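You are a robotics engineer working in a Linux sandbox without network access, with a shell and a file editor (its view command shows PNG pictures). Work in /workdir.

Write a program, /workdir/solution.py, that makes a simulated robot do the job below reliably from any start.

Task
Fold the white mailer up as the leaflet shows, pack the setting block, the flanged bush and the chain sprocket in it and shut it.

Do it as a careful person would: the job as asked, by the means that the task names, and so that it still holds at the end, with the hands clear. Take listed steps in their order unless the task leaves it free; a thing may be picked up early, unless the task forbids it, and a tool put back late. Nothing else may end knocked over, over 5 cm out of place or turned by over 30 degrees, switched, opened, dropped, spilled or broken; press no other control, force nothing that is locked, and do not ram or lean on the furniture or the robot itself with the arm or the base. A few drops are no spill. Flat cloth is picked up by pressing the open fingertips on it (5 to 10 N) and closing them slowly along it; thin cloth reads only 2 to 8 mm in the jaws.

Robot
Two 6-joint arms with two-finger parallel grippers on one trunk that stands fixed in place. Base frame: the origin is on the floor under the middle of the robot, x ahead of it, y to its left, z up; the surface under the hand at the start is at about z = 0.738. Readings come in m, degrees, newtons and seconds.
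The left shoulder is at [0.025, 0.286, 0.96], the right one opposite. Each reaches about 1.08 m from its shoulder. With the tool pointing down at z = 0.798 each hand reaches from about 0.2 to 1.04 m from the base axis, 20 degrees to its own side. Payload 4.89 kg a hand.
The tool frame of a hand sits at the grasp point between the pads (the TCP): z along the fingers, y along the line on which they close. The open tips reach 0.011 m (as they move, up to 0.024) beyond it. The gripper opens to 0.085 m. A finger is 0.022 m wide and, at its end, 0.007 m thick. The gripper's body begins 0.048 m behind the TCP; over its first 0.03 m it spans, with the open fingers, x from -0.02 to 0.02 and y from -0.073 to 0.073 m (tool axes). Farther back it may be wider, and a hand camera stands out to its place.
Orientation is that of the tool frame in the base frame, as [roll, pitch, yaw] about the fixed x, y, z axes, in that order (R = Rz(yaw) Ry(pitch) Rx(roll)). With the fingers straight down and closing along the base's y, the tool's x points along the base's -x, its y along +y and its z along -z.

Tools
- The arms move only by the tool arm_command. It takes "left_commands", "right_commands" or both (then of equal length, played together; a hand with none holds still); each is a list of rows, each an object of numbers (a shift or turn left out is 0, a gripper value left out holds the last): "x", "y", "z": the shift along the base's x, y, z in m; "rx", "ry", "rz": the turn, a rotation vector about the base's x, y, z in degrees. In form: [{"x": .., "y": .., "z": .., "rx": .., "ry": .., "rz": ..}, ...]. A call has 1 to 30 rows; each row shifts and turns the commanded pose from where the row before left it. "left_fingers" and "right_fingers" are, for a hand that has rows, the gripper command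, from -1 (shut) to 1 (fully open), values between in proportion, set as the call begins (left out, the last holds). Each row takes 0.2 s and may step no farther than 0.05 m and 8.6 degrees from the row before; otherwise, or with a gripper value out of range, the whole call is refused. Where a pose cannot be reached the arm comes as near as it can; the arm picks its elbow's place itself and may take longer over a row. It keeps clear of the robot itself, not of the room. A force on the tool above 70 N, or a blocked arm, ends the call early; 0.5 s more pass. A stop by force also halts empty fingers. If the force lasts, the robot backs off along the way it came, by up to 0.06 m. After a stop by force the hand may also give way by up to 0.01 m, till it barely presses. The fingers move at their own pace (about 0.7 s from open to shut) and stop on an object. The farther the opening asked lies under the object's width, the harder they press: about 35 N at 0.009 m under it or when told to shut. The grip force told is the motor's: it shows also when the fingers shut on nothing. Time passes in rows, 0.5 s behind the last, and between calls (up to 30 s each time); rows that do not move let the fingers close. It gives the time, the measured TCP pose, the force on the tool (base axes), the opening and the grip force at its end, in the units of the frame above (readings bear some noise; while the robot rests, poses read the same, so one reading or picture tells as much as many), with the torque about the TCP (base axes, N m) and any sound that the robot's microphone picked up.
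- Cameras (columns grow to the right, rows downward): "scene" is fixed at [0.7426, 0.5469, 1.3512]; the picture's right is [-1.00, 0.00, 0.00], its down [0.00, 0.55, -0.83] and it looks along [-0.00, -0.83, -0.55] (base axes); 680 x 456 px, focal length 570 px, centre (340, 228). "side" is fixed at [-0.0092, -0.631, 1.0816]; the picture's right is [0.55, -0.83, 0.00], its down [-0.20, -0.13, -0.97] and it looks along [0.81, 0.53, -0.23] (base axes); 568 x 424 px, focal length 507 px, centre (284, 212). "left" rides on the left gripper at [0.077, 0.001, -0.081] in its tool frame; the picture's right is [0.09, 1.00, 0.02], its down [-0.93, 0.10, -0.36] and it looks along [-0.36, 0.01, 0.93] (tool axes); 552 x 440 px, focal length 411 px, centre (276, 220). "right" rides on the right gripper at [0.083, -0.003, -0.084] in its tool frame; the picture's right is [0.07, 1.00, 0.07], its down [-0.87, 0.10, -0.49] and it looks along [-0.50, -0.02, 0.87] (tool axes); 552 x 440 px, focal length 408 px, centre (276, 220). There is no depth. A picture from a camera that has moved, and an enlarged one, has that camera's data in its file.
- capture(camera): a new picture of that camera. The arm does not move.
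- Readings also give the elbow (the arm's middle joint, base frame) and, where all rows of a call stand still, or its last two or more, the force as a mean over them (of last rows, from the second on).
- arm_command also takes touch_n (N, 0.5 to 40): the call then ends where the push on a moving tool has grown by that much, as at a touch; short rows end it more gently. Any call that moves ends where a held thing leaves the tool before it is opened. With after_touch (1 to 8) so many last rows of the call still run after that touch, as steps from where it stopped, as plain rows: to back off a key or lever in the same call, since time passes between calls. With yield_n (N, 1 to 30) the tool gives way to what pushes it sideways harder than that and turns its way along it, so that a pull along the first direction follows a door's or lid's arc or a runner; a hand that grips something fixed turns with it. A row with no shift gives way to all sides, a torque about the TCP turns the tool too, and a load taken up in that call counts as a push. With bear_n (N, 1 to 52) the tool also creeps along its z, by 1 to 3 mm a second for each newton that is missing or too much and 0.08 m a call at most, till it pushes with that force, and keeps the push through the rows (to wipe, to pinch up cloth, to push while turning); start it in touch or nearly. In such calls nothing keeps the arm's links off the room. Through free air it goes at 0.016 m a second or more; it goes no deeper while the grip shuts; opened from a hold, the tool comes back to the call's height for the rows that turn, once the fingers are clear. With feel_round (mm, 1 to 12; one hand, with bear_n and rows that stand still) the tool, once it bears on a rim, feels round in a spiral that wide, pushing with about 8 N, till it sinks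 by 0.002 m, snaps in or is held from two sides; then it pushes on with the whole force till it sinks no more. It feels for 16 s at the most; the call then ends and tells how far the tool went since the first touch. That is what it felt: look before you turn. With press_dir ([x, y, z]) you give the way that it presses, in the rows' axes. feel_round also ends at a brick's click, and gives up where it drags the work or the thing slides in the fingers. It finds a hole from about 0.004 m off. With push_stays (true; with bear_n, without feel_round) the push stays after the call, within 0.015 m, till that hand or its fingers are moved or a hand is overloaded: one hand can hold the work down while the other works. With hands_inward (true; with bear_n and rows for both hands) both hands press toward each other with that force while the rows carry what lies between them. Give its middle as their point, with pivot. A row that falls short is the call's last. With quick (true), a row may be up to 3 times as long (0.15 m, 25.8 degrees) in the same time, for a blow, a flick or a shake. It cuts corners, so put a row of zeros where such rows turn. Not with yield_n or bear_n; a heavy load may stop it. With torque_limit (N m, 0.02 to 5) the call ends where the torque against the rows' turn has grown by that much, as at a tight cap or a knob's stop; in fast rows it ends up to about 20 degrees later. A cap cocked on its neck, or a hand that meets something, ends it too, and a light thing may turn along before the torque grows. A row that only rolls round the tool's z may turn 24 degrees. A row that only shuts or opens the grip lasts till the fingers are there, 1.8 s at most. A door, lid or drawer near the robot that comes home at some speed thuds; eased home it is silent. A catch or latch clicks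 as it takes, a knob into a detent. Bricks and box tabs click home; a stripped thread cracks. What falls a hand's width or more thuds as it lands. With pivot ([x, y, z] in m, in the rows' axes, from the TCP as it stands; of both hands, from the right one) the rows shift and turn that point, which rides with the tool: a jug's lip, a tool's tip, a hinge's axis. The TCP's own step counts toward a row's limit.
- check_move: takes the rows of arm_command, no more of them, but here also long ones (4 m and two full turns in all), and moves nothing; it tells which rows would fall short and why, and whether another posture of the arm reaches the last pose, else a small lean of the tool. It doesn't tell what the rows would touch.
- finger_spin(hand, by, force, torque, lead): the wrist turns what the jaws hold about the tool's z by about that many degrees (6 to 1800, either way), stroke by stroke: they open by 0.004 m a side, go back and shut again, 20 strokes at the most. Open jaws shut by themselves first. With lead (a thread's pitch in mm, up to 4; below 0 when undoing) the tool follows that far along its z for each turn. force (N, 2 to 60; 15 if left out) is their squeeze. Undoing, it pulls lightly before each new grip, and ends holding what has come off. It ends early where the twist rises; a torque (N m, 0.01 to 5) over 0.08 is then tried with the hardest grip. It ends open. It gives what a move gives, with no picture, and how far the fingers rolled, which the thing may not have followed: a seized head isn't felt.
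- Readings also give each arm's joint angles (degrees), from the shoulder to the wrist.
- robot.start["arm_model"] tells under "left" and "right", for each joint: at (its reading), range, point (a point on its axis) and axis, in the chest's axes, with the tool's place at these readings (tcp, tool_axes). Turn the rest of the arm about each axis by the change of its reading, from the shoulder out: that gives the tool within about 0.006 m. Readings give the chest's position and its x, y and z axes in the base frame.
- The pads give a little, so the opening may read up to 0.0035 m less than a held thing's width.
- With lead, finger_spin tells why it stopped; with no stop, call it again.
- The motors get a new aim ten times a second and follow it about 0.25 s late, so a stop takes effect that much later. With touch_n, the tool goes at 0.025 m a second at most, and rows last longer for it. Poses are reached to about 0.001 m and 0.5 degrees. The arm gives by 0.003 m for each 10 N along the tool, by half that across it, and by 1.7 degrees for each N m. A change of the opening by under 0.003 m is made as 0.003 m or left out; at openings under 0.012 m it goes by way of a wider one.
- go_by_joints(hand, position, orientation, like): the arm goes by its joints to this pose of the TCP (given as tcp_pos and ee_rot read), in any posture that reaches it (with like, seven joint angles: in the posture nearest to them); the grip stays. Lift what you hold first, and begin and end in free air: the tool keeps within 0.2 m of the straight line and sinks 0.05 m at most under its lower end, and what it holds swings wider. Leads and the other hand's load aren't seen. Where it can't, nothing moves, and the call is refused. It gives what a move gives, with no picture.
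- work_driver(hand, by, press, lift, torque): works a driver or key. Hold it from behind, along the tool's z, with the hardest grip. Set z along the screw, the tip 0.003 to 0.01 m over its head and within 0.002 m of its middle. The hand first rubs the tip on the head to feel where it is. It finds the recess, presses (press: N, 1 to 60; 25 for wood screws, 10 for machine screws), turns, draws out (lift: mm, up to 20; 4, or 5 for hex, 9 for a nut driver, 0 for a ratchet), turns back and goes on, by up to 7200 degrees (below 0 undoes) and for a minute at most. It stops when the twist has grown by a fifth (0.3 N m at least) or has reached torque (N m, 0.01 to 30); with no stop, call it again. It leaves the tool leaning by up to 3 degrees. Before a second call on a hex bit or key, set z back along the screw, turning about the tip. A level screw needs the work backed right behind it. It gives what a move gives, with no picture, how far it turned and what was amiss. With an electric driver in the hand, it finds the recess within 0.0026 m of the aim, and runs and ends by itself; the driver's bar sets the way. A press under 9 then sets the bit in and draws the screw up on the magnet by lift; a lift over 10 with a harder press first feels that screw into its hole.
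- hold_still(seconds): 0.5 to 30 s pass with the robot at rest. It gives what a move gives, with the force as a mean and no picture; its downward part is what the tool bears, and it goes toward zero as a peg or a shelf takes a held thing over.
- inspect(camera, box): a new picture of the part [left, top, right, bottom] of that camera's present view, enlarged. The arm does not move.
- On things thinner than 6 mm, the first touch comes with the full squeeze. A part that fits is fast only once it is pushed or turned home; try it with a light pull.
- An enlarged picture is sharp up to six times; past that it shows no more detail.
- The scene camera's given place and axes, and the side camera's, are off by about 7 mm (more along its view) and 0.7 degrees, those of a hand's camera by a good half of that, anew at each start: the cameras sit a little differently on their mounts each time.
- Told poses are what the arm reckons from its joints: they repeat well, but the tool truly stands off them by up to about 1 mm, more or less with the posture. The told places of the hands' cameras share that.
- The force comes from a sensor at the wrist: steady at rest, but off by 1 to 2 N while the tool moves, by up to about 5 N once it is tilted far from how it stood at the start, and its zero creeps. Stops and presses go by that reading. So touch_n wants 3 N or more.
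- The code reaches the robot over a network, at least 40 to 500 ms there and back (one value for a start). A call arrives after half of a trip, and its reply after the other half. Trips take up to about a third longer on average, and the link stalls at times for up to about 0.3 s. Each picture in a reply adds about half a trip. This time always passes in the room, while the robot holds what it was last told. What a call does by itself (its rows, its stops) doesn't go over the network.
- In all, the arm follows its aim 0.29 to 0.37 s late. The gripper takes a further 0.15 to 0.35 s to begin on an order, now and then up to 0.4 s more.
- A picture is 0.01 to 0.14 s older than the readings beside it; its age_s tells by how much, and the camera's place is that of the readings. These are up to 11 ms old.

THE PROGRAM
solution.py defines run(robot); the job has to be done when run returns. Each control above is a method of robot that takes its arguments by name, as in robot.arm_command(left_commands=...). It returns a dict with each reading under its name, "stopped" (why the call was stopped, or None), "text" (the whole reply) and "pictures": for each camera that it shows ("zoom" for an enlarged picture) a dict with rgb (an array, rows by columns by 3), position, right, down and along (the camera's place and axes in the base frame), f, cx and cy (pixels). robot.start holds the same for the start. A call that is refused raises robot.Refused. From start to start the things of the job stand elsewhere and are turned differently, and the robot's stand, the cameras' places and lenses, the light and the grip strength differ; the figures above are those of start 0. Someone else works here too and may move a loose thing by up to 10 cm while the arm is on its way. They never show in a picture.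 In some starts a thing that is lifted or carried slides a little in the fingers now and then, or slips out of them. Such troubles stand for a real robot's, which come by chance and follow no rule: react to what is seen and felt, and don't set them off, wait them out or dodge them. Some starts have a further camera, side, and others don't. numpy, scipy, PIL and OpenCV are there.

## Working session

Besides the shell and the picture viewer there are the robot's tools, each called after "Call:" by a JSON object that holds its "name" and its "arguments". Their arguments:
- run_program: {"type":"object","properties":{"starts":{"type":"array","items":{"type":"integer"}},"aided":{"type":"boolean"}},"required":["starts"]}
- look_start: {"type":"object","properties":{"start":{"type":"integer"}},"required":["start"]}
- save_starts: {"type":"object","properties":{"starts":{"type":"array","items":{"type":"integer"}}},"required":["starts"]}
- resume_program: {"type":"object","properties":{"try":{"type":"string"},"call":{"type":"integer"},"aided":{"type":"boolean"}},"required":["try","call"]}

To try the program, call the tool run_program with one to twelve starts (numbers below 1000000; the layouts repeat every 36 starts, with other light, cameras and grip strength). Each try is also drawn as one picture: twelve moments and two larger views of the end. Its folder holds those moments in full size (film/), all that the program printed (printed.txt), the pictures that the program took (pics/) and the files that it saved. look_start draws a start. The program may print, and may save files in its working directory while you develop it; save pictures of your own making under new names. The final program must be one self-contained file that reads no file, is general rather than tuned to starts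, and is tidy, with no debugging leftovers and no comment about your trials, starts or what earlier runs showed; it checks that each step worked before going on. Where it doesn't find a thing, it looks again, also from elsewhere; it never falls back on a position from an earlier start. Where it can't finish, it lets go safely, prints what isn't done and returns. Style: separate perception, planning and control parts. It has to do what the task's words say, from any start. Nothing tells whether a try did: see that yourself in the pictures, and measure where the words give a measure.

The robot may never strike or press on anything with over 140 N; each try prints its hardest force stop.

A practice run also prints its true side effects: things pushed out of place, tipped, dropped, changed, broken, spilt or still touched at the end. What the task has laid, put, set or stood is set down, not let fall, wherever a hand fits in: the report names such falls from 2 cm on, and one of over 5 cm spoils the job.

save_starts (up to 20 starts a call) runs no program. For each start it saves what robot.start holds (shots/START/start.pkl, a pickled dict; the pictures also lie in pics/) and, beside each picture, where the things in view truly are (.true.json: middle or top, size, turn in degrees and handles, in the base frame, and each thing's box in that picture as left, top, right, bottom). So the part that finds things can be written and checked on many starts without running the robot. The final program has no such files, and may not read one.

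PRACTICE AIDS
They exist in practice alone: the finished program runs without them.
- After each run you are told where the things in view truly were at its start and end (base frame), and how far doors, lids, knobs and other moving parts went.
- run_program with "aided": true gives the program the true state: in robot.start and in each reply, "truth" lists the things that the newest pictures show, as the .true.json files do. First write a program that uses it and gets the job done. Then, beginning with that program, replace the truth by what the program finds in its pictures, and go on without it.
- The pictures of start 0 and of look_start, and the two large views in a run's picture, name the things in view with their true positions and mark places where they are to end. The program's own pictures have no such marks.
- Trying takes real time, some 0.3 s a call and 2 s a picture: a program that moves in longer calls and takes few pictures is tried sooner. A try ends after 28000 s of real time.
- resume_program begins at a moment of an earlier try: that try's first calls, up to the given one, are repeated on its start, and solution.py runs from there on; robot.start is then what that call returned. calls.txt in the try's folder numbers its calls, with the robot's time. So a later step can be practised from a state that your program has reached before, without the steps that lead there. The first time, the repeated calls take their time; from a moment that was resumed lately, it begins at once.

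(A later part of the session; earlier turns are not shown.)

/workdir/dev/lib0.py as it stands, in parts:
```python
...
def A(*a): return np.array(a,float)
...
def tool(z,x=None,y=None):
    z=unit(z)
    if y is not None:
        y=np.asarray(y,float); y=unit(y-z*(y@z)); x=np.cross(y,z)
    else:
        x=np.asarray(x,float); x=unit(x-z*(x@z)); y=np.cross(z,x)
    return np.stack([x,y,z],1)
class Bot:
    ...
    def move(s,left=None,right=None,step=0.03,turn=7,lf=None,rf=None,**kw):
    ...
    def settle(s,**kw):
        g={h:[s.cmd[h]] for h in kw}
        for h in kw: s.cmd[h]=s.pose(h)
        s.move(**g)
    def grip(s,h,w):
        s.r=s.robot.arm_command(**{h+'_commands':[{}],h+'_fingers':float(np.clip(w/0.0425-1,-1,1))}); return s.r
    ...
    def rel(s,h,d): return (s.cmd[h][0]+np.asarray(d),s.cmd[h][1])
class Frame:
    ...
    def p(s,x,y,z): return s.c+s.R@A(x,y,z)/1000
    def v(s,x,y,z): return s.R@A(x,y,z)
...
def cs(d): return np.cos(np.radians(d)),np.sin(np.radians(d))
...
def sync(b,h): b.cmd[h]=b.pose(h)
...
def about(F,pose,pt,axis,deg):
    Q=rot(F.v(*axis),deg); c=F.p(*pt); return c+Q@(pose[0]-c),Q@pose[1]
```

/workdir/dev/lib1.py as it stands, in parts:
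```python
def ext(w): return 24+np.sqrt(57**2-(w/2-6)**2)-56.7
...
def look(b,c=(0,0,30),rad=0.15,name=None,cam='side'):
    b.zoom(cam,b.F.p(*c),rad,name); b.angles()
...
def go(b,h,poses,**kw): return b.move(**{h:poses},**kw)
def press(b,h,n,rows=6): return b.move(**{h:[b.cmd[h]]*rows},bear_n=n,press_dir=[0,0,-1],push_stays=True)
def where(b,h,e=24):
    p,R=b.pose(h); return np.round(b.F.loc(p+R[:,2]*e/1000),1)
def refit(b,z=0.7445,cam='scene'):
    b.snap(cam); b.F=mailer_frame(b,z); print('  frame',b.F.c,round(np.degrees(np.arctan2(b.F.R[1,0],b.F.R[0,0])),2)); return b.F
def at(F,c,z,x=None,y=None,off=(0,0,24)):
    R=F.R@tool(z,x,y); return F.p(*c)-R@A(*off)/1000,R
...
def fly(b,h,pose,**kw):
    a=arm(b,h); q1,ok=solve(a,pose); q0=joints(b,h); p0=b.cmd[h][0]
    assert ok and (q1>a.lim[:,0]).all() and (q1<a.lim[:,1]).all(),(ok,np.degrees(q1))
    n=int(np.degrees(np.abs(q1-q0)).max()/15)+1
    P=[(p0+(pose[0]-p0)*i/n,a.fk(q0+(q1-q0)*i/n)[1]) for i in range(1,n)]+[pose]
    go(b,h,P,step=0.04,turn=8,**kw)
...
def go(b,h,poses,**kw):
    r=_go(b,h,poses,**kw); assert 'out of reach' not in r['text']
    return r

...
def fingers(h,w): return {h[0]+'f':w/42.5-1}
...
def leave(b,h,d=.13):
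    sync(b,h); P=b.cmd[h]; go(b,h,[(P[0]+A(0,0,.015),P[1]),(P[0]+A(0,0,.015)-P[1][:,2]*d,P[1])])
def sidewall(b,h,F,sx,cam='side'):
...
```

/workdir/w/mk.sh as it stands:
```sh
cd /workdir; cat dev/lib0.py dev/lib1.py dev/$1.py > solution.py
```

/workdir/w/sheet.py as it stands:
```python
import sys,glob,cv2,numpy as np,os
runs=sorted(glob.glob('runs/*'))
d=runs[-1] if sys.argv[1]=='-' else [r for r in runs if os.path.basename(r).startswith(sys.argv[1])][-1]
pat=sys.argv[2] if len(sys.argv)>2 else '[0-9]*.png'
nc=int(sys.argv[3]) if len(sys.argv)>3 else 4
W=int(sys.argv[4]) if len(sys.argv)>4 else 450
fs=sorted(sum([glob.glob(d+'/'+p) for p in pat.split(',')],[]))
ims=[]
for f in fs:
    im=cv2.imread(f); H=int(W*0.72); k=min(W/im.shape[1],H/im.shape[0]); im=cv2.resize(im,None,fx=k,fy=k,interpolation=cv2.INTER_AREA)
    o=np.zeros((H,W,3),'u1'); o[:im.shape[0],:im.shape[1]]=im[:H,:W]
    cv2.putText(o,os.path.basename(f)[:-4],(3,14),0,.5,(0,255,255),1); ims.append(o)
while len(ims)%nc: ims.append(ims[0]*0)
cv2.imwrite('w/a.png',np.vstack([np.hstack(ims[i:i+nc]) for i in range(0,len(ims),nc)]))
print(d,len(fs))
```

```bash
cd /workdir && tail -12 runs/035_start28/calls.txt | tr '\n' ';'; cat > dev/e10.py <<'EOF'
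def run(robot):
    b=Bot(robot)
    F=refit(b,cam='side')
    h='right'; sx=1; cam='side'
    P=lambda z,x=80:at(F,(sx*x,-6,z),(0,.21,-1),x=(0,-1,0))
    def rep(n): look(b,(sx*70,0,30),0.08,n,cam); print('   ',b.r['right_gripper_width'],b.r['right_grip_force'])
    for w,z in ((30,16),(0,16),(0,18),(0,20),(0,22),(0,18),(0,14)):
        go(b,h,[P(z)]*5,**fingers(h,w)); rep('p')
    sync(b,h); go(b,h,[b.cmd[h]]*8,bear_n=15,push_stays=True); rep('n')
    sync(b,h); b.grip(h,.05); rep('up')
EOF
sh w/mk.sh e10
```

```text
160 357.3 s arm_command;161 357.4 s inspect;162 359.1 s arm_command;163 359.1 s inspect;164 361.6 s arm_command;165 361.6 s inspect;166 363.7 s arm_command;167 363.8 s inspect;168 366.1 s arm_command;169 366.1 s inspect;170 367.4 s arm_command;171 367.5 s inspect;
```

Call:
{"name": "resume_program", "arguments": {"try": "035_start28", "call": 161, "aided": true}}

```text
start 28: the program ran to its end; ended at 375 s after 20 calls; force stops 0; side effects: spares box is still touched; spares box left front ear is still touched; spares box left back ear is still touched; spares box left side is still touched; picture: runs/036_start28/film.png
truly, at the start (base frame, m): white mailer middle [0.739, -0.076, 0.746], turned -87.0 degrees; setting block middle [0.897, 0.148, 0.754], turned -17.0 degrees; white mailer inside top [0.743, -0.076, 0.747], turned -87.0 degrees; flanged bush middle [0.927, -0.371, 0.754], turned -156.0 degrees; chain sprocket middle [0.758, 0.278, 0.755], turned 176.0 degrees; white mailer right inner wall middle [0.747, -0.238, 0.746], turned to 0.0 degrees (shut 90.0, open 0.0); white mailer right front ear middle [0.67, -0.182, 0.746], turned to -0.0 degrees (shut 90.0, open 0.0); white mailer right wall top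 middle [0.746, -0.211, 0.746], turned to -0.0 degrees (shut 90.0, open 0.0); white mailer right outer wall middle [0.744, -0.184, 0.746], turned to -0.0 degrees (shut 90.0, open 0.0); white mailer left front ear middle [0.659, 0.022, 0.746], turned to -0.0 degrees (shut 90.0, open 0.0); white mailer left inner wall middle [0.73, 0.087, 0.746], turned to 0.0 degrees (shut 90.0, open 0.0); white mailer left wall top middle [0.731, 0.06, 0.746], turned to -0.0 degrees (shut 90.0, open 0.0); white mailer right back ear middle [0.819, -0.174, 0.746], turned to 0.0 degrees (shut 90.0, open 0.0); white mailer left outer wall middle [0.733, 0.032, 0.746], turned to -0.0 degrees (shut 90.0, open 0.0); white mailer front wall middle [0.663, -0.08, 0.746], turned to 0.0 degrees (shut 90.0, open 0.0); white mailer left back ear middle [0.808, 0.03, 0.746], turned to 0.0 degrees (shut 90.0, open 0.0)
truly, at the end (base frame, m): white mailer middle [0.61, -0.074, 0.746], turned -100.0 degrees; setting block middle [0.897, 0.148, 0.754], turned -17.0 degrees; white mailer inside top [0.614, -0.074, 0.748], turned -100.0 degrees; flanged bush middle [0.927, -0.371, 0.754], turned -156.0 degrees; chain sprocket middle [0.758, 0.278, 0.755], turned 176.0 degrees; white mailer right inner wall middle [0.597, -0.149, 0.774], turned to 106.5 degrees (shut 90.0, open 0.0); white mailer right outer wall middle [0.595, -0.156, 0.771], turned to 90.0 degrees (shut 90.0, open 0.0); white mailer right wall top middle [0.596, -0.152, 0.796], turned to 72.3 degrees (shut 90.0, open 0.0); white mailer left front ear middle [0.595, 0.011, 0.77], turned to 89.7 degrees (shut 90.0, open 0.0); white mailer right front ear middle [0.566, -0.147, 0.77], turned to 89.6 degrees (shut 90.0, open 0.0);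 white mailer left back ear middle [0.653, 0.0, 0.769], turned to 89.7 degrees (shut 90.0, open 0.0); white mailer left outer wall middle [0.629, 0.033, 0.746], turned to 0.1 degrees (shut 90.0, open 0.0); white mailer left wall top middle [0.634, 0.06, 0.746], turned to 0.1 degrees (shut 90.0, open 0.0); white mailer left inner wall middle [0.639, 0.087, 0.746], turned to 0.2 degrees (shut 90.0, open 0.0); white mailer right lid wing middle [0.643, -0.17, 0.846], turned to -1.1 degrees (shut 90.0, open 0.0); white mailer front wall middle [0.559, -0.064, 0.77], turned to 88.0 degrees (shut 90.0, open 0.0)
truly, parts that move: white mailer right inner wall turns from 90 (shut) to 0 (open) degrees: 0 at the start, 0 to 109.8 on the way, 106.5 at the end; white mailer right front ear turns from 90 (shut) to 0 (open) degrees: -0 at the start, -1.4 to 172 on the way, 89.6 at the end; white mailer right wall top turns from 90 (shut) to 0 (open) degrees: -0 at the start, -0 to 98.9 on the way, 72.3 at the end; white mailer right outer wall turns from 90 (shut) to 0 (open) degrees: -0 at the start, -0 to 90.7 on the way, 90 at the end; white mailer left front ear turns from 90 (shut) to 0 (open) degrees: -0 at the start, -0 to 95 on the way, 89.7 at the end; white mailer left inner wall turns from 90 (shut) to 0 (open) degrees: 0 at the start, 0 to 0.2 on the way, 0.2 at the end; white mailer left wall top turns from 90 (shut) to 0 (open) degrees: -0 at the start, -0 to 0.1 on the way, 0.1 at the end; white mailer right back ear turns from 90 (shut) to 0 (open) degrees: 0 at the start, -1.3 to 166.6 on the way, 89.6 at the end
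  frame [ 0.61   -0.073   0.7445] -100.0
   r: e [-1.8 -0.3  2.5] F [-6.4 -2.1  9.3] | lbe=90 lfe=90 rbe=95 rfe=93 riw=58 rlw=-1 row=90 rwt=99 (0.61, -0.074, -100.0, 0)
    0.0312 3.8
   r: e [-0.2  0.   3.6] F [-1.1 -1.5 10.3] | lbe=90 lfe=90 rbe=89 rfe=89 riw=99 rlw=-1 row=89 rwt=73 (0.61, -0.075, -100.0, 0)
    0.0148 31.3
   r: e [1.  0.2 1.4] F [ 2.4 -1.9  6.6] | lbe=90 lfe=90 rbe=90 rfe=90 riw=110 rlw=-1 row=90 rwt=70 (0.61, -0.074, -100.0, 0)
    0.0091 31.8
   r: e [ 1.  -0.1 -0.4] F [ 0.5 -0.9  0.7] | lbe=90 lfe=90 rbe=90 rfe=90 riw=110 rlw=-1 row=90 rwt=71 (0.61, -0.074, -100.0, 0)
    0.0091 32.3
   r: e [ 0.6  0.5 -1.2] F [-0.1  0.1 -0.8] | lbe=90 lfe=90 rbe=90 rfe=90 riw=110 rlw=-1 row=90 rwt=70 (0.611, -0.074, -100.0, 0)
    0.0091 31.4
   r: e [0.8 0.3 1.4] F [0.3 0.2 3.6] | lbe=90 lfe=90 rbe=90 rfe=90 riw=110 rlw=-1 row=90 rwt=71 (0.611, -0.074, -100.0, 0)
    0.0091 32.1
   r: e [0.7 0.2 5.2] F [ 1.9 -3.3 14.3] | lbe=90 lfe=90 rbe=90 rfe=90 riw=109 rlw=-1 row=90 rwt=71 (0.611, -0.074, -100.0, 0)
    0.0091 31.9
   r: e [-0.   0.1 -0.3] F [ 2.2 -3.  18. ] | lbe=90 lfe=90 rbe=90 rfe=90 riw=109 rlw=-1 row=90 rwt=72 (0.611, -0.074, -100.0, 0)
    0.0091 31.6
   r: e [-0.   0.1 -0.3] F [ 2.2 -3.  18. ] | lbe=90 lfe=90 rbe=90 rfe=90 riw=106 rlw=-1 row=90 rwt=72 (0.61, -0.074, -100.0, 0)
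    0.0496 0.0
```

```bash
cd /workdir && python3 w/sheet.py 036 '08_*.png' 1 900
```

```text
runs/036_start28 1
```

View /workdir/w/a.png

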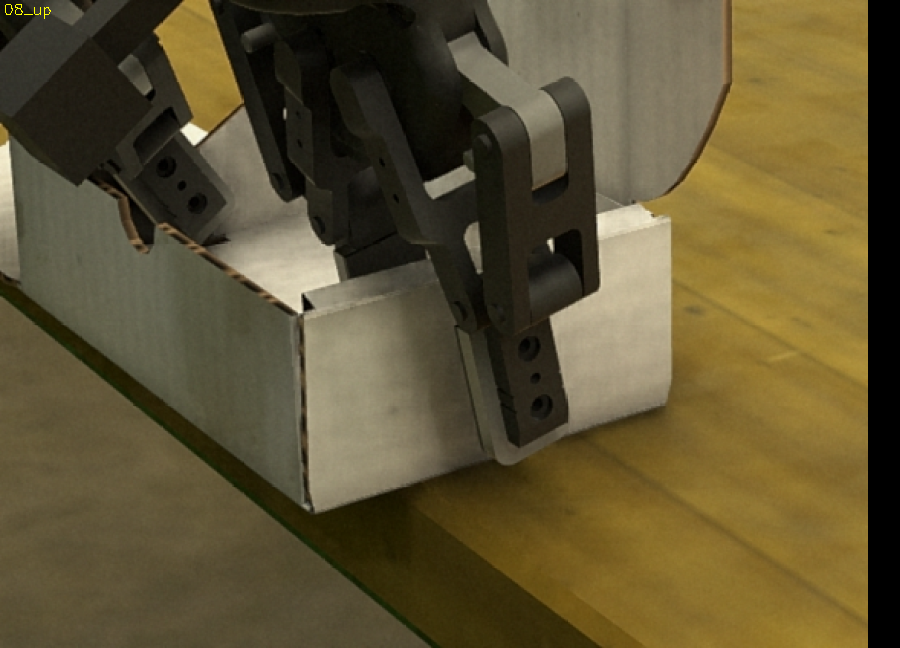

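```bash
cd /workdir && cat > dev/e10.py <<'EOF'
def run(robot):
    b=Bot(robot)
    F=refit(b,cam='side')
    h='right'; sx=1; cam='side'
    P=lambda z,x=80:at(F,(sx*x,-6,z),(0,.21,-1),x=(0,-1,0))
    def rep(n): look(b,(sx*70,0,30),0.08,n,cam); print('   ',b.r['right_gripper_width'],where(b,h))
    go(b,h,[P(70)]); b.grip(h,0); rep('a'); go(b,h,[P(59,78)])
    for n in (5,10,20,30):
        sync(b,h); press(b,h,n); rep('n')
    sync(b,h); go(b,h,[P(70)]); rep('up')
EOF
sh w/mk.sh e10
```

```text
(no output)
```

Call:
{"name": "resume_program", "arguments": {"try": "036_start28", "call": 181, "aided": true}}

```text
start 28: the program ran to its end; ended at 387 s after 16 calls; force stops 0; side effects: spares box is still touched; spares box left front ear is still touched; spares box left back ear is still touched; spares box left side is still touched; picture: runs/037_start28/film.png
truly, at the start (base frame, m): white mailer middle [0.739, -0.076, 0.746], turned -87.0 degrees; setting block middle [0.897, 0.148, 0.754], turned -17.0 degrees; white mailer inside top [0.743, -0.076, 0.747], turned -87.0 degrees; flanged bush middle [0.927, -0.371, 0.754], turned -156.0 degrees; chain sprocket middle [0.758, 0.278, 0.755], turned 176.0 degrees; white mailer right inner wall middle [0.747, -0.238, 0.746], turned to 0.0 degrees (shut 90.0, open 0.0); white mailer right front ear middle [0.67, -0.182, 0.746], turned to -0.0 degrees (shut 90.0, open 0.0); white mailer right wall top middle [0.746, -0.211, 0.746], turned to -0.0 degrees (shut 90.0, open 0.0); white mailer right outer wall middle [0.744, -0.184, 0.746], turned to -0.0 degrees (shut 90.0, open 0.0); white mailer left front ear middle [0.659, 0.022, 0.746], turned to -0.0 degrees (shut 90.0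, open 0.0); white mailer left inner wall middle [0.73, 0.087, 0.746], turned to 0.0 degrees (shut 90.0, open 0.0); white mailer left wall top middle [0.731, 0.06, 0.746], turned to -0.0 degrees (shut 90.0, open 0.0); white mailer right back ear middle [0.819, -0.174, 0.746], turned to 0.0 degrees (shut 90.0, open 0.0); white mailer left outer wall middle [0.733, 0.032, 0.746], turned to -0.0 degrees (shut 90.0, open 0.0); white mailer front wall middle [0.663, -0.08, 0.746], turned to 0.0 degrees (shut 90.0, open 0.0); white mailer left back ear middle [0.808, 0.03, 0.746], turned to 0.0 degrees (shut 90.0, open 0.0)
truly, at the end (base frame, m): white mailer middle [0.61, -0.073, 0.746], turned -100.0 degrees; setting block middle [0.897, 0.148, 0.754], turned -17.0 degrees; white mailer inside top [0.614, -0.074, 0.748], turned -100.0 degrees; flanged bush middle [0.927, -0.371, 0.754], turned -156.0 degrees; chain sprocket middle [0.758, 0.278, 0.755], turned 176.0 degrees; white mailer left front ear middle [0.595, 0.011, 0.77], turned to 89.6 degrees (shut 90.0, open 0.0); white mailer right wall top middle [0.595, -0.152, 0.795], turned to 94.8 degrees (shut 90.0, open 0.0); white mailer left back ear middle [0.653, 0.0, 0.769], turned to 89.5 degrees (shut 90.0, open 0.0); white mailer left outer wall middle [0.629, 0.033, 0.746], turned to 0.1 degrees (shut 90.0, open 0.0); white mailer right outer wall middle [0.595, -0.155, 0.771], turned to 89.5 degrees (shut 90.0, open 0.0); white mailer right inner wall middle [0.596, -0.148, 0.771], turned to 84.3 degrees (shut 90.0, open 0.0); white mailer right front ear middle [0.566, -0.147, 0.77], turned to 89.4 degrees (shut 90.0, open 0.0); white mailer left wall top middle [0.634, 0.06, 0.746], turned to 0.1 degrees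 (shut 90.0, open 0.0); white mailer right lid wing middle [0.643, -0.17, 0.846], turned to -1.1 degrees (shut 90.0, open 0.0); white mailer left inner wall middle [0.639, 0.087, 0.746], turned to 0.2 degrees (shut 90.0, open 0.0); white mailer front wall middle [0.558, -0.064, 0.77], turned to 88.2 degrees (shut 90.0, open 0.0)
truly, parts that move: white mailer right inner wall turns from 90 (shut) to 0 (open) degrees: 0 at the start, 0 to 109.8 on the way, 84.3 at the end; white mailer right front ear turns from 90 (shut) to 0 (open) degrees: -0 at the start, -0 to 94.6 on the way, 89.4 at the end; white mailer right wall top turns from 90 (shut) to 0 (open) degrees: -0 at the start, -0 to 98.9 on the way, 94.8 at the end; white mailer right outer wall turns from 90 (shut) to 0 (open) degrees: -0 at the start, -0 to 90.7 on the way, 89.5 at the end; white mailer left front ear turns from 90 (shut) to 0 (open) degrees: -0 at the start, -0 to 90.2 on the way, 89.6 at the end; white mailer left inner wall turns from 90 (shut) to 0 (open) degrees: 0 at the start, 0 to 0.2 on the way, 0.2 at the end; white mailer left wall top turns from 90 (shut) to 0 (open) degrees: -0 at the start, -0 to 0.1 on the way, 0.1 at the end; white mailer right back ear turns from 90 (shut) to 0 (open) degrees: 0 at the start, 0 to 0 on the way, 0 at the end
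  frame [ 0.6102 -0.0738  0.7445] -100.48
   r: e [-0.  -0.1 -0.3] F [-0.1  0.3  0.3] | fw=88 lbe=90 lfe=90 rfe=90 riw=106 rlw=-1 row=90 rwt=73 (0.61, -0.074, -100.0, 0)
    0.0 [80.1 -6.5 69.1]
   r: e [-0.3 -0.3 -2.9] F [-2.5  0.2  4.6] | fw=88 lbe=90 lfe=90 rfe=89 riw=103 rlw=-1 row=90 rwt=76 (0.61, -0.074, -100.0, 0)
    0.0 [77.4 -6.2 55.6]
!! 382.2  heard: click r: e [-0.2  0.1 -0.5] F [-2.1 -1.3  9.6]
   heard: click r: e [-0.2  0.1 -0.5] F [-2.1 -1.3  9.6] | fw=88 lbe=90 lfe=90 rfe=89 riw=98 rlw=-1 row=90 rwt=81 (0.61, -0.074, -100.0, 0)
    0.0 [77.2 -6.2 55.1]
   r: e [-0.1  0.1 -1.5] F [-0.3 -2.5 20.3] | fw=88 lbe=90 lfe=90 rfe=89 riw=84 rlw=-1 row=90 rwt=95 (0.61, -0.074, -100.0, 0)
    0.0 [77.1 -6.1 53.6]
   r: e [-0.1  0.1 -0.1] F [ 1.  -4.3 29.8] | fw=88 lbe=90 lfe=90 rfe=89 riw=84 rlw=-1 row=90 rwt=95 (0.61, -0.074, -100.0, 0)
    0.0 [77.  -6.  53.5]
   r: e [  1.5   0.1 -13.4] F [-0.4  0.6 -0.2] | fw=88 lbe=90 lfe=90 rfe=89 riw=84 rlw=-1 row=90 rwt=95 (0.61, -0.073, -100.0, 0)
    0.0 [81.6 -5.9 56.6]
```

```bash
cd /workdir && cat >> dev/lib1.py <<'EOF'
def wallgrip(F,sx,z,x=80): return at(F,(sx*x,-6,z),(0,.21,-1),x=(0,-1,0))
def click(b,h,F,sx,cam='side'):
    P=lambda z,x=80:wallgrip(F,sx,z,x)
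    def rep(n): look(b,(sx*70,0,30),0.08,n,cam); print('   ',b.r[h+'_gripper_width'],where(b,h))
    for w,z in ((30,19),(0,19),(0,22)):
        go(b,h,[P(z)]*5,**fingers(h,w)); rep('p')
    b.grip(h,.06); rep('o'); go(b,h,[P(70)]); b.grip(h,0); go(b,h,[P(59,78)])
    press(b,h,15,8); rep('n'); print({k:v for k,v in b.r.items() if not k.startswith(('left','right','text','chest','truth'))})
    sync(b,h); go(b,h,[P(70)])
def wallhold(b,h,F,sx):
    P=lambda z,x=80:wallgrip(F,sx,z,x)
    b.grip(h,.03); go(b,h,[P(24)]); b.settle(**{h:1}); b.grip(h,0); press(b,h,10)
EOF
python3 - <<'EOF'
s=open('/workdir/dev/lib1.py').read()
s=s.replace("def press(b,h,n,rows=6): return b.move(**{h:[b.cmd[h]]*rows},bear_n=n,press_dir=[0,0,-1],push_stays=True)","def press(b,h,n,rows=6): return b.move(**{h:[b.cmd[h]]*rows},bear_n=n,press_dir=[0,0,-1],push_stays=True)")
open('/workdir/dev/lib1.py','w').write(s)
EOF
cat > dev/e12.py <<'EOF'
def run(robot):
    b=Bot(robot)
    F=refit(b,cam='side')
    go(b,'right',[wallgrip(F,1,70)]); wallhold(b,'right',F,1)
    h='left'; press(b,h,2); sync(b,h); b.grip(h,.025); leave(b,h,.06); F=refit(b,cam='side'); look(b)
    sidewall(b,h,F,-1,'scene'); click(b,h,F,-1,'scene')
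    go(b,h,[b.rel(h,F.v(-.15,0,.1))]); F=refit(b); look(b,name='e',cam='scene')
    h='right'; press(b,h,2); sync(b,h); go(b,h,[b.rel(h,F.v(0,.06,0))]); b.grip(h,.03); go(b,h,[b.rel(h,A(0,0,.07)),b.rel(h,F.v(.15,0,.17))]); F=refit(b); look(b,name='e',cam='scene'); look(b,name='e')
EOF
sh w/mk.sh e12
```

```text
(no output)
```

Call:
{"name": "resume_program", "arguments": {"try": "037_start28", "call": 197, "aided": true}}

```text
start 28: the program ran to its end; ended at 440 s after 49 calls; force stops 0; side effects: none; picture: runs/038_start28/film.png
truly, at the start (base frame, m): white mailer middle [0.739, -0.076, 0.746], turned -87.0 degrees; setting block middle [0.897, 0.148, 0.754], turned -17.0 degrees; white mailer inside top [0.743, -0.076, 0.747], turned -87.0 degrees; flanged bush middle [0.927, -0.371, 0.754], turned -156.0 degrees; chain sprocket middle [0.758, 0.278, 0.755], turned 176.0 degrees; white mailer right inner wall middle [0.747, -0.238, 0.746], turned to 0.0 degrees (shut 90.0, open 0.0); white mailer right front ear middle [0.67, -0.182, 0.746], turned to -0.0 degrees (shut 90.0, open 0.0); white mailer right wall top middle [0.746, -0.211, 0.746], turned to -0.0 degrees (shut 90.0, open 0.0); white mailer right outer wall middle [0.744, -0.184, 0.746], turned to -0.0 degrees (shut 90.0, open 0.0); white mailer left front ear middle [0.659, 0.022, 0.746], turned to -0.0 degrees (shut 90.0, open 0.0); white mailer left inner wall middle [0.73, 0.087, 0.746], turned to 0.0 degrees (shut 90.0, open 0.0); white mailer left wall top middle [0.731, 0.06, 0.746], turned to -0.0 degrees (shut 90.0, open 0.0); white mailer right back ear middle [0.819, -0.174, 0.746], turned to 0.0 degrees (shut 90.0, open 0.0); white mailer left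 outer wall middle [0.733, 0.032, 0.746], turned to -0.0 degrees (shut 90.0, open 0.0); white mailer front wall middle [0.663, -0.08, 0.746], turned to 0.0 degrees (shut 90.0, open 0.0); white mailer left back ear middle [0.808, 0.03, 0.746], turned to 0.0 degrees (shut 90.0, open 0.0)
truly, at the end (base frame, m): white mailer middle [0.668, -0.084, 0.746], turned -100.0 degrees; setting block middle [0.897, 0.148, 0.754], turned -17.0 degrees; white mailer inside top [0.672, -0.085, 0.747], turned -100.0 degrees; flanged bush middle [0.927, -0.371, 0.754], turned -156.0 degrees; chain sprocket middle [0.758, 0.278, 0.755], turned 176.0 degrees; white mailer right lid wing middle [0.703, -0.182, 0.846], turned to -1.1 degrees (shut 90.0, open 0.0); white mailer left lid wing middle [0.734, -0.005, 0.846], turned to 0.1 degrees (shut 90.0, open 0.0); white mailer left wall top middle [0.683, -0.006, 0.795], turned to 94.5 degrees (shut 90.0, open 0.0); white mailer right wall top middle [0.654, -0.163, 0.795], turned to 93.2 degrees (shut 90.0, open 0.0); white mailer left front ear middle [0.653, 0.0, 0.769], turned to 89.4 degrees (shut 90.0, open 0.0); white mailer left outer wall middle [0.683, -0.002, 0.771], turned to 89.4 degrees (shut 90.0, open 0.0); white mailer left inner wall middle [0.682, -0.009, 0.771], turned to 84.7 degrees (shut 90.0, open 0.0); white mailer right outer wall middle [0.654, -0.167, 0.771], turned to 89.4 degrees (shut 90.0, open 0.0); white mailer tuck flap middle [0.718, -0.094, 0.916], turned to 0.1 degrees (shut 90.0, open 0.0); white mailer left back ear middle [0.711, -0.011, 0.769], turned to 89.4 degrees (shut 90.0, open 0.0); white mailer right inner wall middle [0.655, -0.16, 0.771], turned to 86.0 degrees (shut 90.0, open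 0.0)
truly, parts that move: white mailer right inner wall turns from 90 (shut) to 0 (open) degrees: 0 at the start, 0 to 106.5 on the way, 86 at the end; white mailer right front ear turns from 90 (shut) to 0 (open) degrees: -0 at the start, -0 to 89.8 on the way, 89.4 at the end; white mailer right wall top turns from 90 (shut) to 0 (open) degrees: -0 at the start, -0 to 94.9 on the way, 93.2 at the end; white mailer right outer wall turns from 90 (shut) to 0 (open) degrees: -0 at the start, -0 to 90.4 on the way, 89.4 at the end; white mailer left front ear turns from 90 (shut) to 0 (open) degrees: -0 at the start, -0 to 90.1 on the way, 89.4 at the end; white mailer left inner wall turns from 90 (shut) to 0 (open) degrees: 0 at the start, 0 to 110 on the way, 84.7 at the end; white mailer left wall top turns from 90 (shut) to 0 (open) degrees: -0 at the start, -0 to 99.3 on the way, 94.5 at the end; white mailer right back ear turns from 90 (shut) to 0 (open) degrees: 0 at the start, 0 to 89.8 on the way, 89.4 at the end
  frame [ 0.6099 -0.0731  0.7445] -100.32
  frame [ 0.6096 -0.073   0.7445] -100.05
   l: e [-0.4 -0.2 -0.3] F [ 0.3 -0.8  0.5] | bw=91 fw=88 lbe=89 lfe=90 rfe=90 riw=86 rlw=-1 row=90 rwt=95 (0.61, -0.073, -100.0, 0)
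[-3.8, 44.8, 0.0, 108.5, 134.1, 37.3, -23.4]
   l: e [ 0.3  0.3 -0.2] F [-0.7 -3.  -1.5] | fw=88 liw=6 low=54 lwt=7 rbe=90 rfe=90 riw=86 rlw=-1 row=90 rwt=95 (0.61, -0.073, -100.0, 1)
   l: e [ 0.3  0.3 -0.2] F [-0.7 -3.  -1.5] | fw=88 liw=6 low=66 lwt=7 rbe=90 rfe=90 riw=86 rlw=-1 row=90 rwt=95 (0.61, -0.073, -100.0, 1)
   l: e [ 0.3 -0.3  0.5] F [-1.9  0.3  1.5] | lbe=90 lfe=90 liw=12 low=90 lwt=74 rbe=90 rfe=90 riw=86 row=90 rwt=95 (0.61, -0.073, -100.0, 0)
   l: e [ 1.1 -0.3  0.8] F [ 2.5 -0.4  3.1] | lbe=90 lfe=90 liw=45 low=90 lwt=99 rbe=90 rfe=90 riw=86 rlw=-1 row=90 rwt=95 (0.61, -0.073, -100.0, 0)
   l: e [ 0.9 -0.8  1.4] F [ 2.6 -1.8  4.6] | lbe=90 lfe=90 liw=58 low=90 lwt=99 rbe=90 rfe=90 riw=86 rlw=-1 row=90 rwt=95 (0.61, -0.073, -100.0, 0)
    0.0308 [-78.9  -6.8  20.4]
   l: e [-1.3 -0.3  2.5] F [-2.9 -3.7  7. ] | lbe=90 lfe=90 liw=110 low=90 lwt=70 rbe=89 rfe=89 riw=86 rlw=-1 row=90 rwt=95 (0.611, -0.072, -100.0, 0)
    0.0097 [-81.3  -6.3  21.5]
   l: e [-0.5 -0.4 -0.7] F [-2.7 -1.1  0.5] | lbe=90 lfe=90 liw=110 low=90 lwt=70 rbe=90 rfe=90 riw=86 rlw=-1 row=90 rwt=95 (0.611, -0.073, -100.0, 0)
    0.0091 [-80.5  -6.4  21.3]
   l: e [-0.5 -0.4 -0.7] F [-2.7 -1.1  0.5] | lbe=90 lfe=90 liw=103 low=90 lwt=76 rbe=90 rfe=90 riw=86 rlw=-1 row=90 rwt=95 (0.611, -0.073, -100.0, 0)
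    0.0604 [-79.2  -6.3  21.7]
!! 429.6  heard: click l: e [ 0.7 -0.3 -6.4] F [ 0.7 -4.4 15.4]
   heard: click l: e [ 0.7 -0.3 -6.4] F [ 0.7 -4.4 15.4] | lbe=89 lfe=89 liw=85 low=89 lwt=95 rbe=90 rfe=90 riw=86 row=90 rwt=95 (0.611, -0.073, -100.0, 0)
    0.0 [-77.2  -6.3  52.6]
{'stopped': None, 'time_s': 429.6, 'heard': 'click', 'pictures': {}}
  frame [ 0.6107 -0.0728  0.7445] -100.38
   l: e [-0.5 -0.4 -6.3] F [ 0.1 -0.8  1.3] | bw=91 fw=89 liw=85 l=-1 rbe=90 rfe=90 riw=86 rlw=-1 row=90 rwt=95 (0.611, -0.073, -100.0, 0)
  frame [ 0.6683 -0.084   0.7445] -100.0
   r: e [ 1.5 -1.2 -1.3] F [-0.2  0.5 -0.1] | lbe=89 lfe=89 liw=85 low=89 lwt=94 rfe=89 rlw=-1 row=89 rwt=93 (0.668, -0.084, -100.0, 0)
   r: e [ 1.5 -1.2 -1.3] F [-0.2  0.5 -0.1] | lbe=89 lfe=89 liw=85 low=89 lwt=94 rfe=89 rlw=-1 row=89 rwt=93 (0.668, -0.084, -100.0, 0)
```

```bash
cd /workdir && python3 w/sheet.py 038 '1[01]_e.png' 2 750
```

```text
runs/038_start28 2
```

View /workdir/w/a.png

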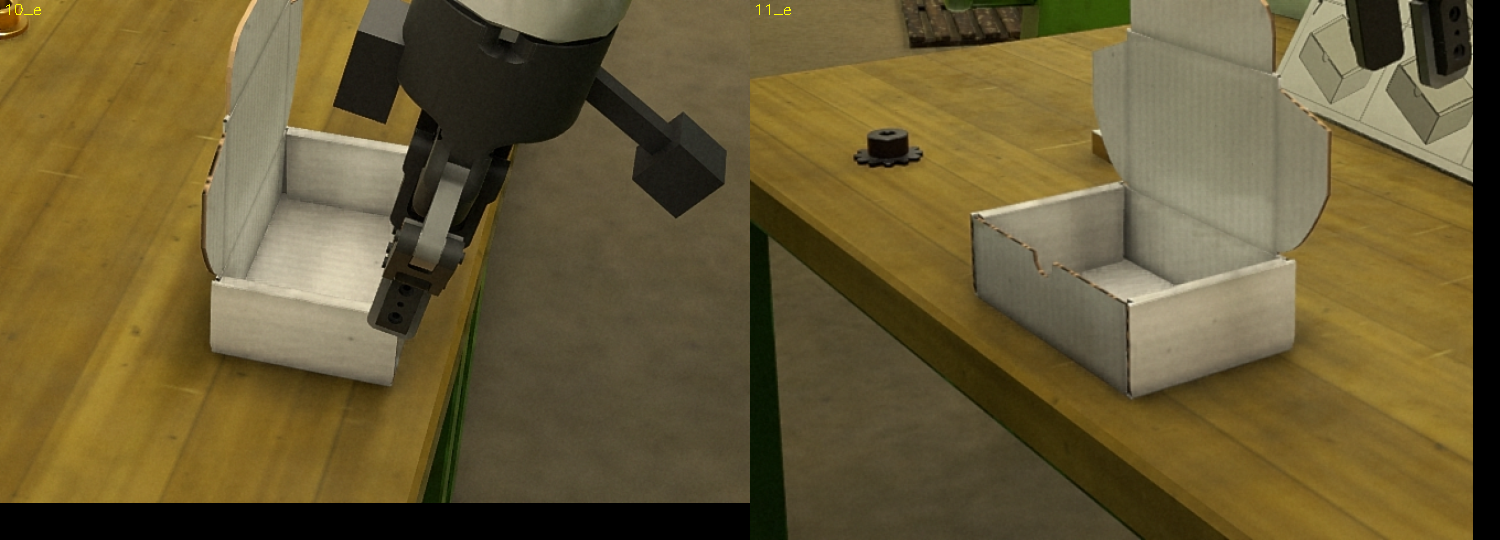

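```bash
cd /workdir && cat >> dev/lib1.py <<'EOF'
def sidetool(F,sx,c,t,off=(0,0,24)): return at(F,c,(-sx*cs(t)[1],0,-cs(t)[0]),x=(sx,0,0),off=off)
def back(P,d): return P[0]-P[1][:,2]*d,P[1]
def shift(F,P,x,y,z): return P[0]+F.v(x,y,z)/1000,P[1]
def wing(b,h,F,sx,cam,top=138):
    def W(phi,gap=0,r=28):
        c,s=cs(phi); k=1.5+gap
        return sidetool(F,sx,(sx*(72+r*c+k*s),51.5-r*s+k*c+8*np.clip(3*c,-1,1),115),60,off=(-11,0,24))
    fly(b,h,shift(F,W(0,15),sx*60,0,20),**fingers(h,0)); go(b,h,[W(0,15)]+[W(a) for a in np.linspace(0,top,15)]); look(b,(0,30,110),.13,'w',cam)
    go(b,h,[W(a) for a in np.linspace(top,80,6)]+[shift(F,W(80),sx*70,0,0)]); look(b,(0,30,110),.13,'wr',cam)
def flappt(al,be,r,n=1.5):
    c,s=cs(al); c2,s2=cs(al+be)
    return 51.5-99.5*s-r*s2+n*c2,51+99.5*c+r*c2+n*s2
EOF
cat > dev/e13.py <<'EOF'
def run(robot):
    b=Bot(robot)
    F=refit(b,cam='side')
    G=sidetool(F,-1,(-58,51.5,116),55)
    fly(b,'left',back(G,.1),**fingers(b and 'left',36)); go(b,'left',[G]); b.settle(left=1); b.grip('left',0); look(b,(0,30,110),.13,'g')
    h='right'; wing(b,h,F,1,'side')
    def K(be,gap=0):
        y,z=flappt(0,be,30,1.5+gap); return sidetool(F,1,(25,y+8*np.clip(3*cs(be)[0],-1,1),z),35,off=(11,0,24))
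    go(b,h,[shift(F,K(0,15),110,0,0),K(0,15)]+[K(a) for a in np.linspace(0,110,12)]); look(b,(0,30,110),.13,'f')
    go(b,h,[K(a) for a in (100,80,60,50)]+[back(K(50),.05)]); look(b,(0,30,110),.13,'fr')
    P=about(F,sidetool(F,1,(42,51.5,171),55),(0,51.5,150.5),(1,0,0),55)
    go(b,h,[back(P,.07)]); go(b,h,[back(P,.07)]*3+[P],**fingers(h,30)); print(b.r[h+'_joint angles']); b.grip(h,0); look(b,(0,30,110),.13,'fg')
    b.grip('left',.03); go(b,'left',[back(G,.1)]); wing(b,'left',F,-1,'side')
    b.grip(h,.03); go(b,h,[back(P,.07)]); look(b,(0,30,110),.13,'end'); look(b,(0,30,110),.13,'end','scene')
EOF
sh w/mk.sh e13
```

```text
(no output)
```

Call:
{"name": "resume_program", "arguments": {"try": "038_start28", "call": 246, "aided": true}}

```text
start 28: the program ran to its end; ended at 488 s after 32 calls; force stops 0; side effects: none; picture: runs/039_start28/film.png
truly, at the start (base frame, m): white mailer middle [0.739, -0.076, 0.746], turned -87.0 degrees; setting block middle [0.897, 0.148, 0.754], turned -17.0 degrees; white mailer inside top [0.743, -0.076, 0.747], turned -87.0 degrees; flanged bush middle [0.927, -0.371, 0.754], turned -156.0 degrees; chain sprocket middle [0.758, 0.278, 0.755], turned 176.0 degrees; white mailer right inner wall middle [0.747, -0.238, 0.746], turned to 0.0 degrees (shut 90.0, open 0.0); white mailer right front ear middle [0.67, -0.182, 0.746], turned to -0.0 degrees (shut 90.0, open 0.0); white mailer right wall top middle [0.746, -0.211, 0.746], turned to -0.0 degrees (shut 90.0, open 0.0); white mailer right outer wall middle [0.744, -0.184, 0.746], turned to -0.0 degrees (shut 90.0, open 0.0); white mailer left front ear middle [0.659, 0.022, 0.746], turned to -0.0 degrees (shut 90.0, open 0.0);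 white mailer left inner wall middle [0.73, 0.087, 0.746], turned to 0.0 degrees (shut 90.0, open 0.0); white mailer left wall top middle [0.731, 0.06, 0.746], turned to -0.0 degrees (shut 90.0, open 0.0); white mailer right back ear middle [0.819, -0.174, 0.746], turned to 0.0 degrees (shut 90.0, open 0.0); white mailer left outer wall middle [0.733, 0.032, 0.746], turned to -0.0 degrees (shut 90.0, open 0.0); white mailer front wall middle [0.663, -0.08, 0.746], turned to 0.0 degrees (shut 90.0, open 0.0); white mailer left back ear middle [0.808, 0.03, 0.746], turned to 0.0 degrees (shut 90.0, open 0.0)
truly, at the end (base frame, m): white mailer middle [0.666, -0.085, 0.746], turned -100.0 degrees; setting block middle [0.897, 0.148, 0.754], turned -17.0 degrees; white mailer inside top [0.67, -0.085, 0.747], turned -100.0 degrees; flanged bush middle [0.927, -0.371, 0.754], turned -156.0 degrees; chain sprocket middle [0.758, 0.278, 0.755], turned 176.0 degrees; white mailer left lid wing middle [0.715, -0.013, 0.846], turned to 66.8 degrees (shut 90.0, open 0.0); white mailer right lid wing middle [0.688, -0.168, 0.846], turned to 68.0 degrees (shut 90.0, open 0.0); white mailer left wall top middle [0.68, -0.006, 0.795], turned to 94.5 degrees (shut 90.0, open 0.0); white mailer tuck flap middle [0.701, -0.091, 0.908], turned to 52.3 degrees (shut 90.0, open 0.0); white mailer left outer wall middle [0.681, -0.002, 0.771], turned to 89.4 degrees (shut 90.0, open 0.0); white mailer left back ear middle [0.709, -0.011, 0.769], turned to 89.4 degrees (shut 90.0, open 0.0); white mailer left inner wall middle [0.68, -0.009, 0.771], turned to 84.7 degrees (shut 90.0, open 0.0); white mailer left front ear middle [0.651, -0.001, 0.769], turned to 89.4 degrees (shut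 90.0, open 0.0); white mailer right wall top middle [0.653, -0.164, 0.795], turned to 93.2 degrees (shut 90.0, open 0.0); white mailer lid middle [0.717, -0.094, 0.845], turned to -0.6 degrees (shut 90.0, open 0.0); white mailer right outer wall middle [0.652, -0.167, 0.771], turned to 89.4 degrees (shut 90.0, open 0.0)
truly, parts that move: white mailer right inner wall turns from 90 (shut) to 0 (open) degrees: 0 at the start, 0 to 86 on the way, 86 at the end; white mailer right front ear turns from 90 (shut) to 0 (open) degrees: -0 at the start, -0 to 89.8 on the way, 89.4 at the end; white mailer right wall top turns from 90 (shut) to 0 (open) degrees: -0 at the start, -0 to 94.8 on the way, 93.2 at the end; white mailer right outer wall turns from 90 (shut) to 0 (open) degrees: -0 at the start, -0 to 90.4 on the way, 89.4 at the end; white mailer left front ear turns from 90 (shut) to 0 (open) degrees: -0 at the start, -0 to 90.1 on the way, 89.4 at the end; white mailer left inner wall turns from 90 (shut) to 0 (open) degrees: 0 at the start, 0 to 110 on the way, 84.7 at the end; white mailer left wall top turns from 90 (shut) to 0 (open) degrees: -0 at the start, -0 to 99.3 on the way, 94.5 at the end; white mailer right back ear turns from 90 (shut) to 0 (open) degrees: 0 at the start, 0 to 0 on the way, 0 at the end
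  frame [ 0.6683 -0.084   0.7445] -100.0
   l: e [ 0.3 -0.4  0.1] F [-0.6 -3.1 -1.5] | bw=91 fw=89 lbe=89 lfe=89 liw=85 low=89 lwt=94 rlw=-1 (0.669, -0.085, -100.0, 0)
   r: e [-0.5  0.1 -0.1] F [1.4 2.  1. ] | lbe=89 liw=85 lwt=94 rfe=89 riw=86 rlw=133 row=89 rwt=93 (0.669, -0.084, -100.0, 0)
   r: e [-1.2 -0.  -0.2] F [-1.3  1.7  0.9] | bw=90 lbe=89 liw=85 low=89 lwt=94 rlw=68 row=89 rwt=93 (0.669, -0.085, -100.0, 0)
   r: e [-1.  -0.   2.5] F [0.4 2.3 5.2] | bw=90 lbe=89 lfe=89 liw=85 llw=1 low=89 lwt=94 rlw=68 rwt=93 tf=104 (0.667, -0.084, -101.0, 0)
   r: e [-0.9 -0.2 -0.2] F [0.1 1.1 0.1] | bw=90 fw=89 lbe=89 lfe=89 liw=85 low=89 lwt=94 rlw=68 tf=52 (0.669, -0.085, -100.0, 0)
[-4.5, 41.5, 0.0, 118.8, 219.0, 39.8, -85.2]
   r: e [-1.3  0.2 -0.8] F [-1.6  3.2  0.9] | bw=90 lbe=89 lfe=89 liw=85 low=89 lwt=94 rlw=68 rwt=93 tf=55 (0.669, -0.084, -100.0, 0)
   l: e [-0.7 -0.2  0.5] F [-2.1 -4.  -0.8] | bw=90 lbe=89 lfe=89 liw=85 llw=130 low=89 lwt=94 l=-1 rlw=68 rwt=93 tf=56 (0.666, -0.085, -100.0, 0)
   l: e [ 0.6  0.1 -0.5] F [ 0.  -3.1 -1.5] | lbe=89 lfe=89 liw=85 llw=67 low=89 lwt=94 l=-1 riw=86 rlw=68 rwt=93 tf=56 (0.666, -0.085, -100.0, 0)
   r: e [-0.9 -0.8 -0.6] F [-1.4  3.8  0.6] | lbe=89 lfe=89 liw=85 llw=67 low=89 lwt=94 rlw=68 row=89 rwt=93 tf=52 (0.666, -0.085, -100.0, 0)
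   r: e [-0.9 -0.8 -0.6] F [-1.4  3.8  0.6] | lbe=89 lfe=89 liw=85 llw=67 low=89 lwt=94 rlw=68 row=89 rwt=93 tf=52 (0.666, -0.085, -100.0, 0)
```

```bash
cd /workdir && python3 w/sheet.py 039 '0[135689]_*.png' 3 520
```

```text
runs/039_start28 6
```

View /workdir/w/a.png

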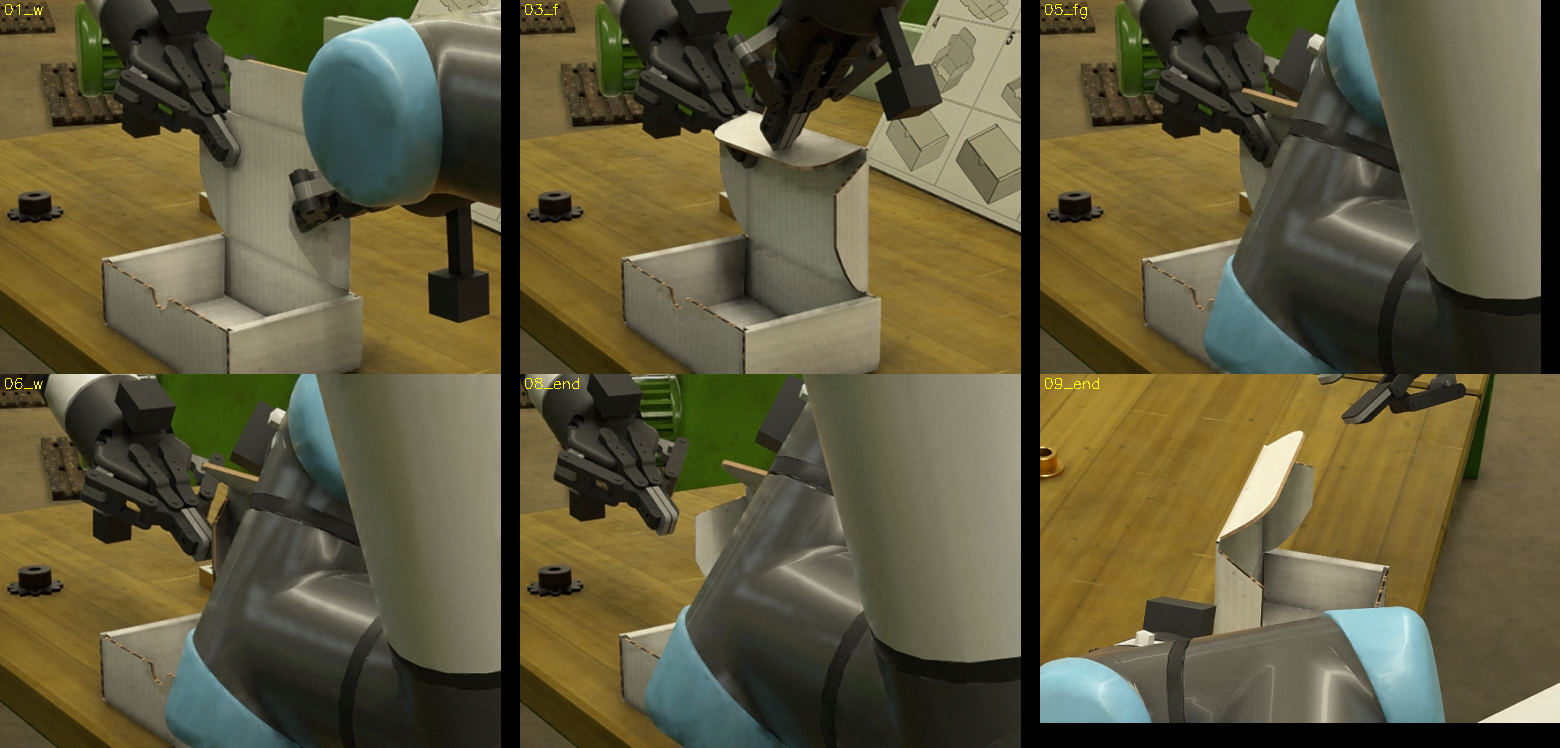

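```bash
cd /workdir && cat >> dev/lib1.py <<'EOF'
def backstop(b,h,F,sx):
    c,s=cs(25); P=lambda y,z:at(F,(0,y,z),(0,-s,-c),x=(0,1,0),off=(-11,0,ext(70)))
    fly(b,h,shift(F,P(95,60),sx*190,0,60),**fingers(h,70)); go(b,h,[P(95,60),P(62,22),P(54,22)]); print(b.r[h+'_joint angles'])
def shut(b,h,F,sx,cam='side'):
    w=40
    def C(y,z,t=30,which=-1):
        c,s=cs(t); R=F.R@tool((0,s,-c),x=(sx,0,0)); k=np.sign(R[:,1]@F.v(0,1,0))*which
        return F.p(0,y,z)-R@A(0,k*w/2,ext(w))/1000,R
    fly(b,h,C(25,215),**fingers(h,w)); print(b.r[h+'_joint angles'])
    be=lambda al:np.interp(al,[0,8,25,50,64,71],[48,80,100,112,114,108])
    go(b,h,[C(*flappt(0,48,26))])
    for a0,a1 in ((0,10),(10,25),(25,45),(45,60),(60,71)):
        go(b,h,[C(*flappt(a,be(a),26)) for a in np.linspace(a0,a1,6)[1:]]); look(b,(0,0,80),.11,'a%d'%a1,cam)
    for y,z,t in ((-11,73,20),(-21,72,20),(-26,62,20),(-28,54,20)):
        go(b,h,[C(y,z,t,1)],step=.005); look(b,(0,0,60),.1,'z%d'%z,cam)
    sync(b,h); press(b,h,8); look(b,(0,0,60),.1,'n',cam)
    sync(b,h); go(b,h,[b.rel(h,A(0,0,.08))]); look(b,(0,0,60),.1,'up',cam)
EOF
cat > dev/e14.py <<'EOF'
def run(robot):
    b=Bot(robot)
    F=refit(b,cam='side')
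    go(b,'right',[b.rel('right',F.v(.06,0,0))])
    backstop(b,'right',F,1)
    go(b,'left',[b.rel('left',F.v(0,0,.12))])
    shut(b,'left',F,-1)
EOF
sh w/mk.sh e14
```

```text
(no output)
```

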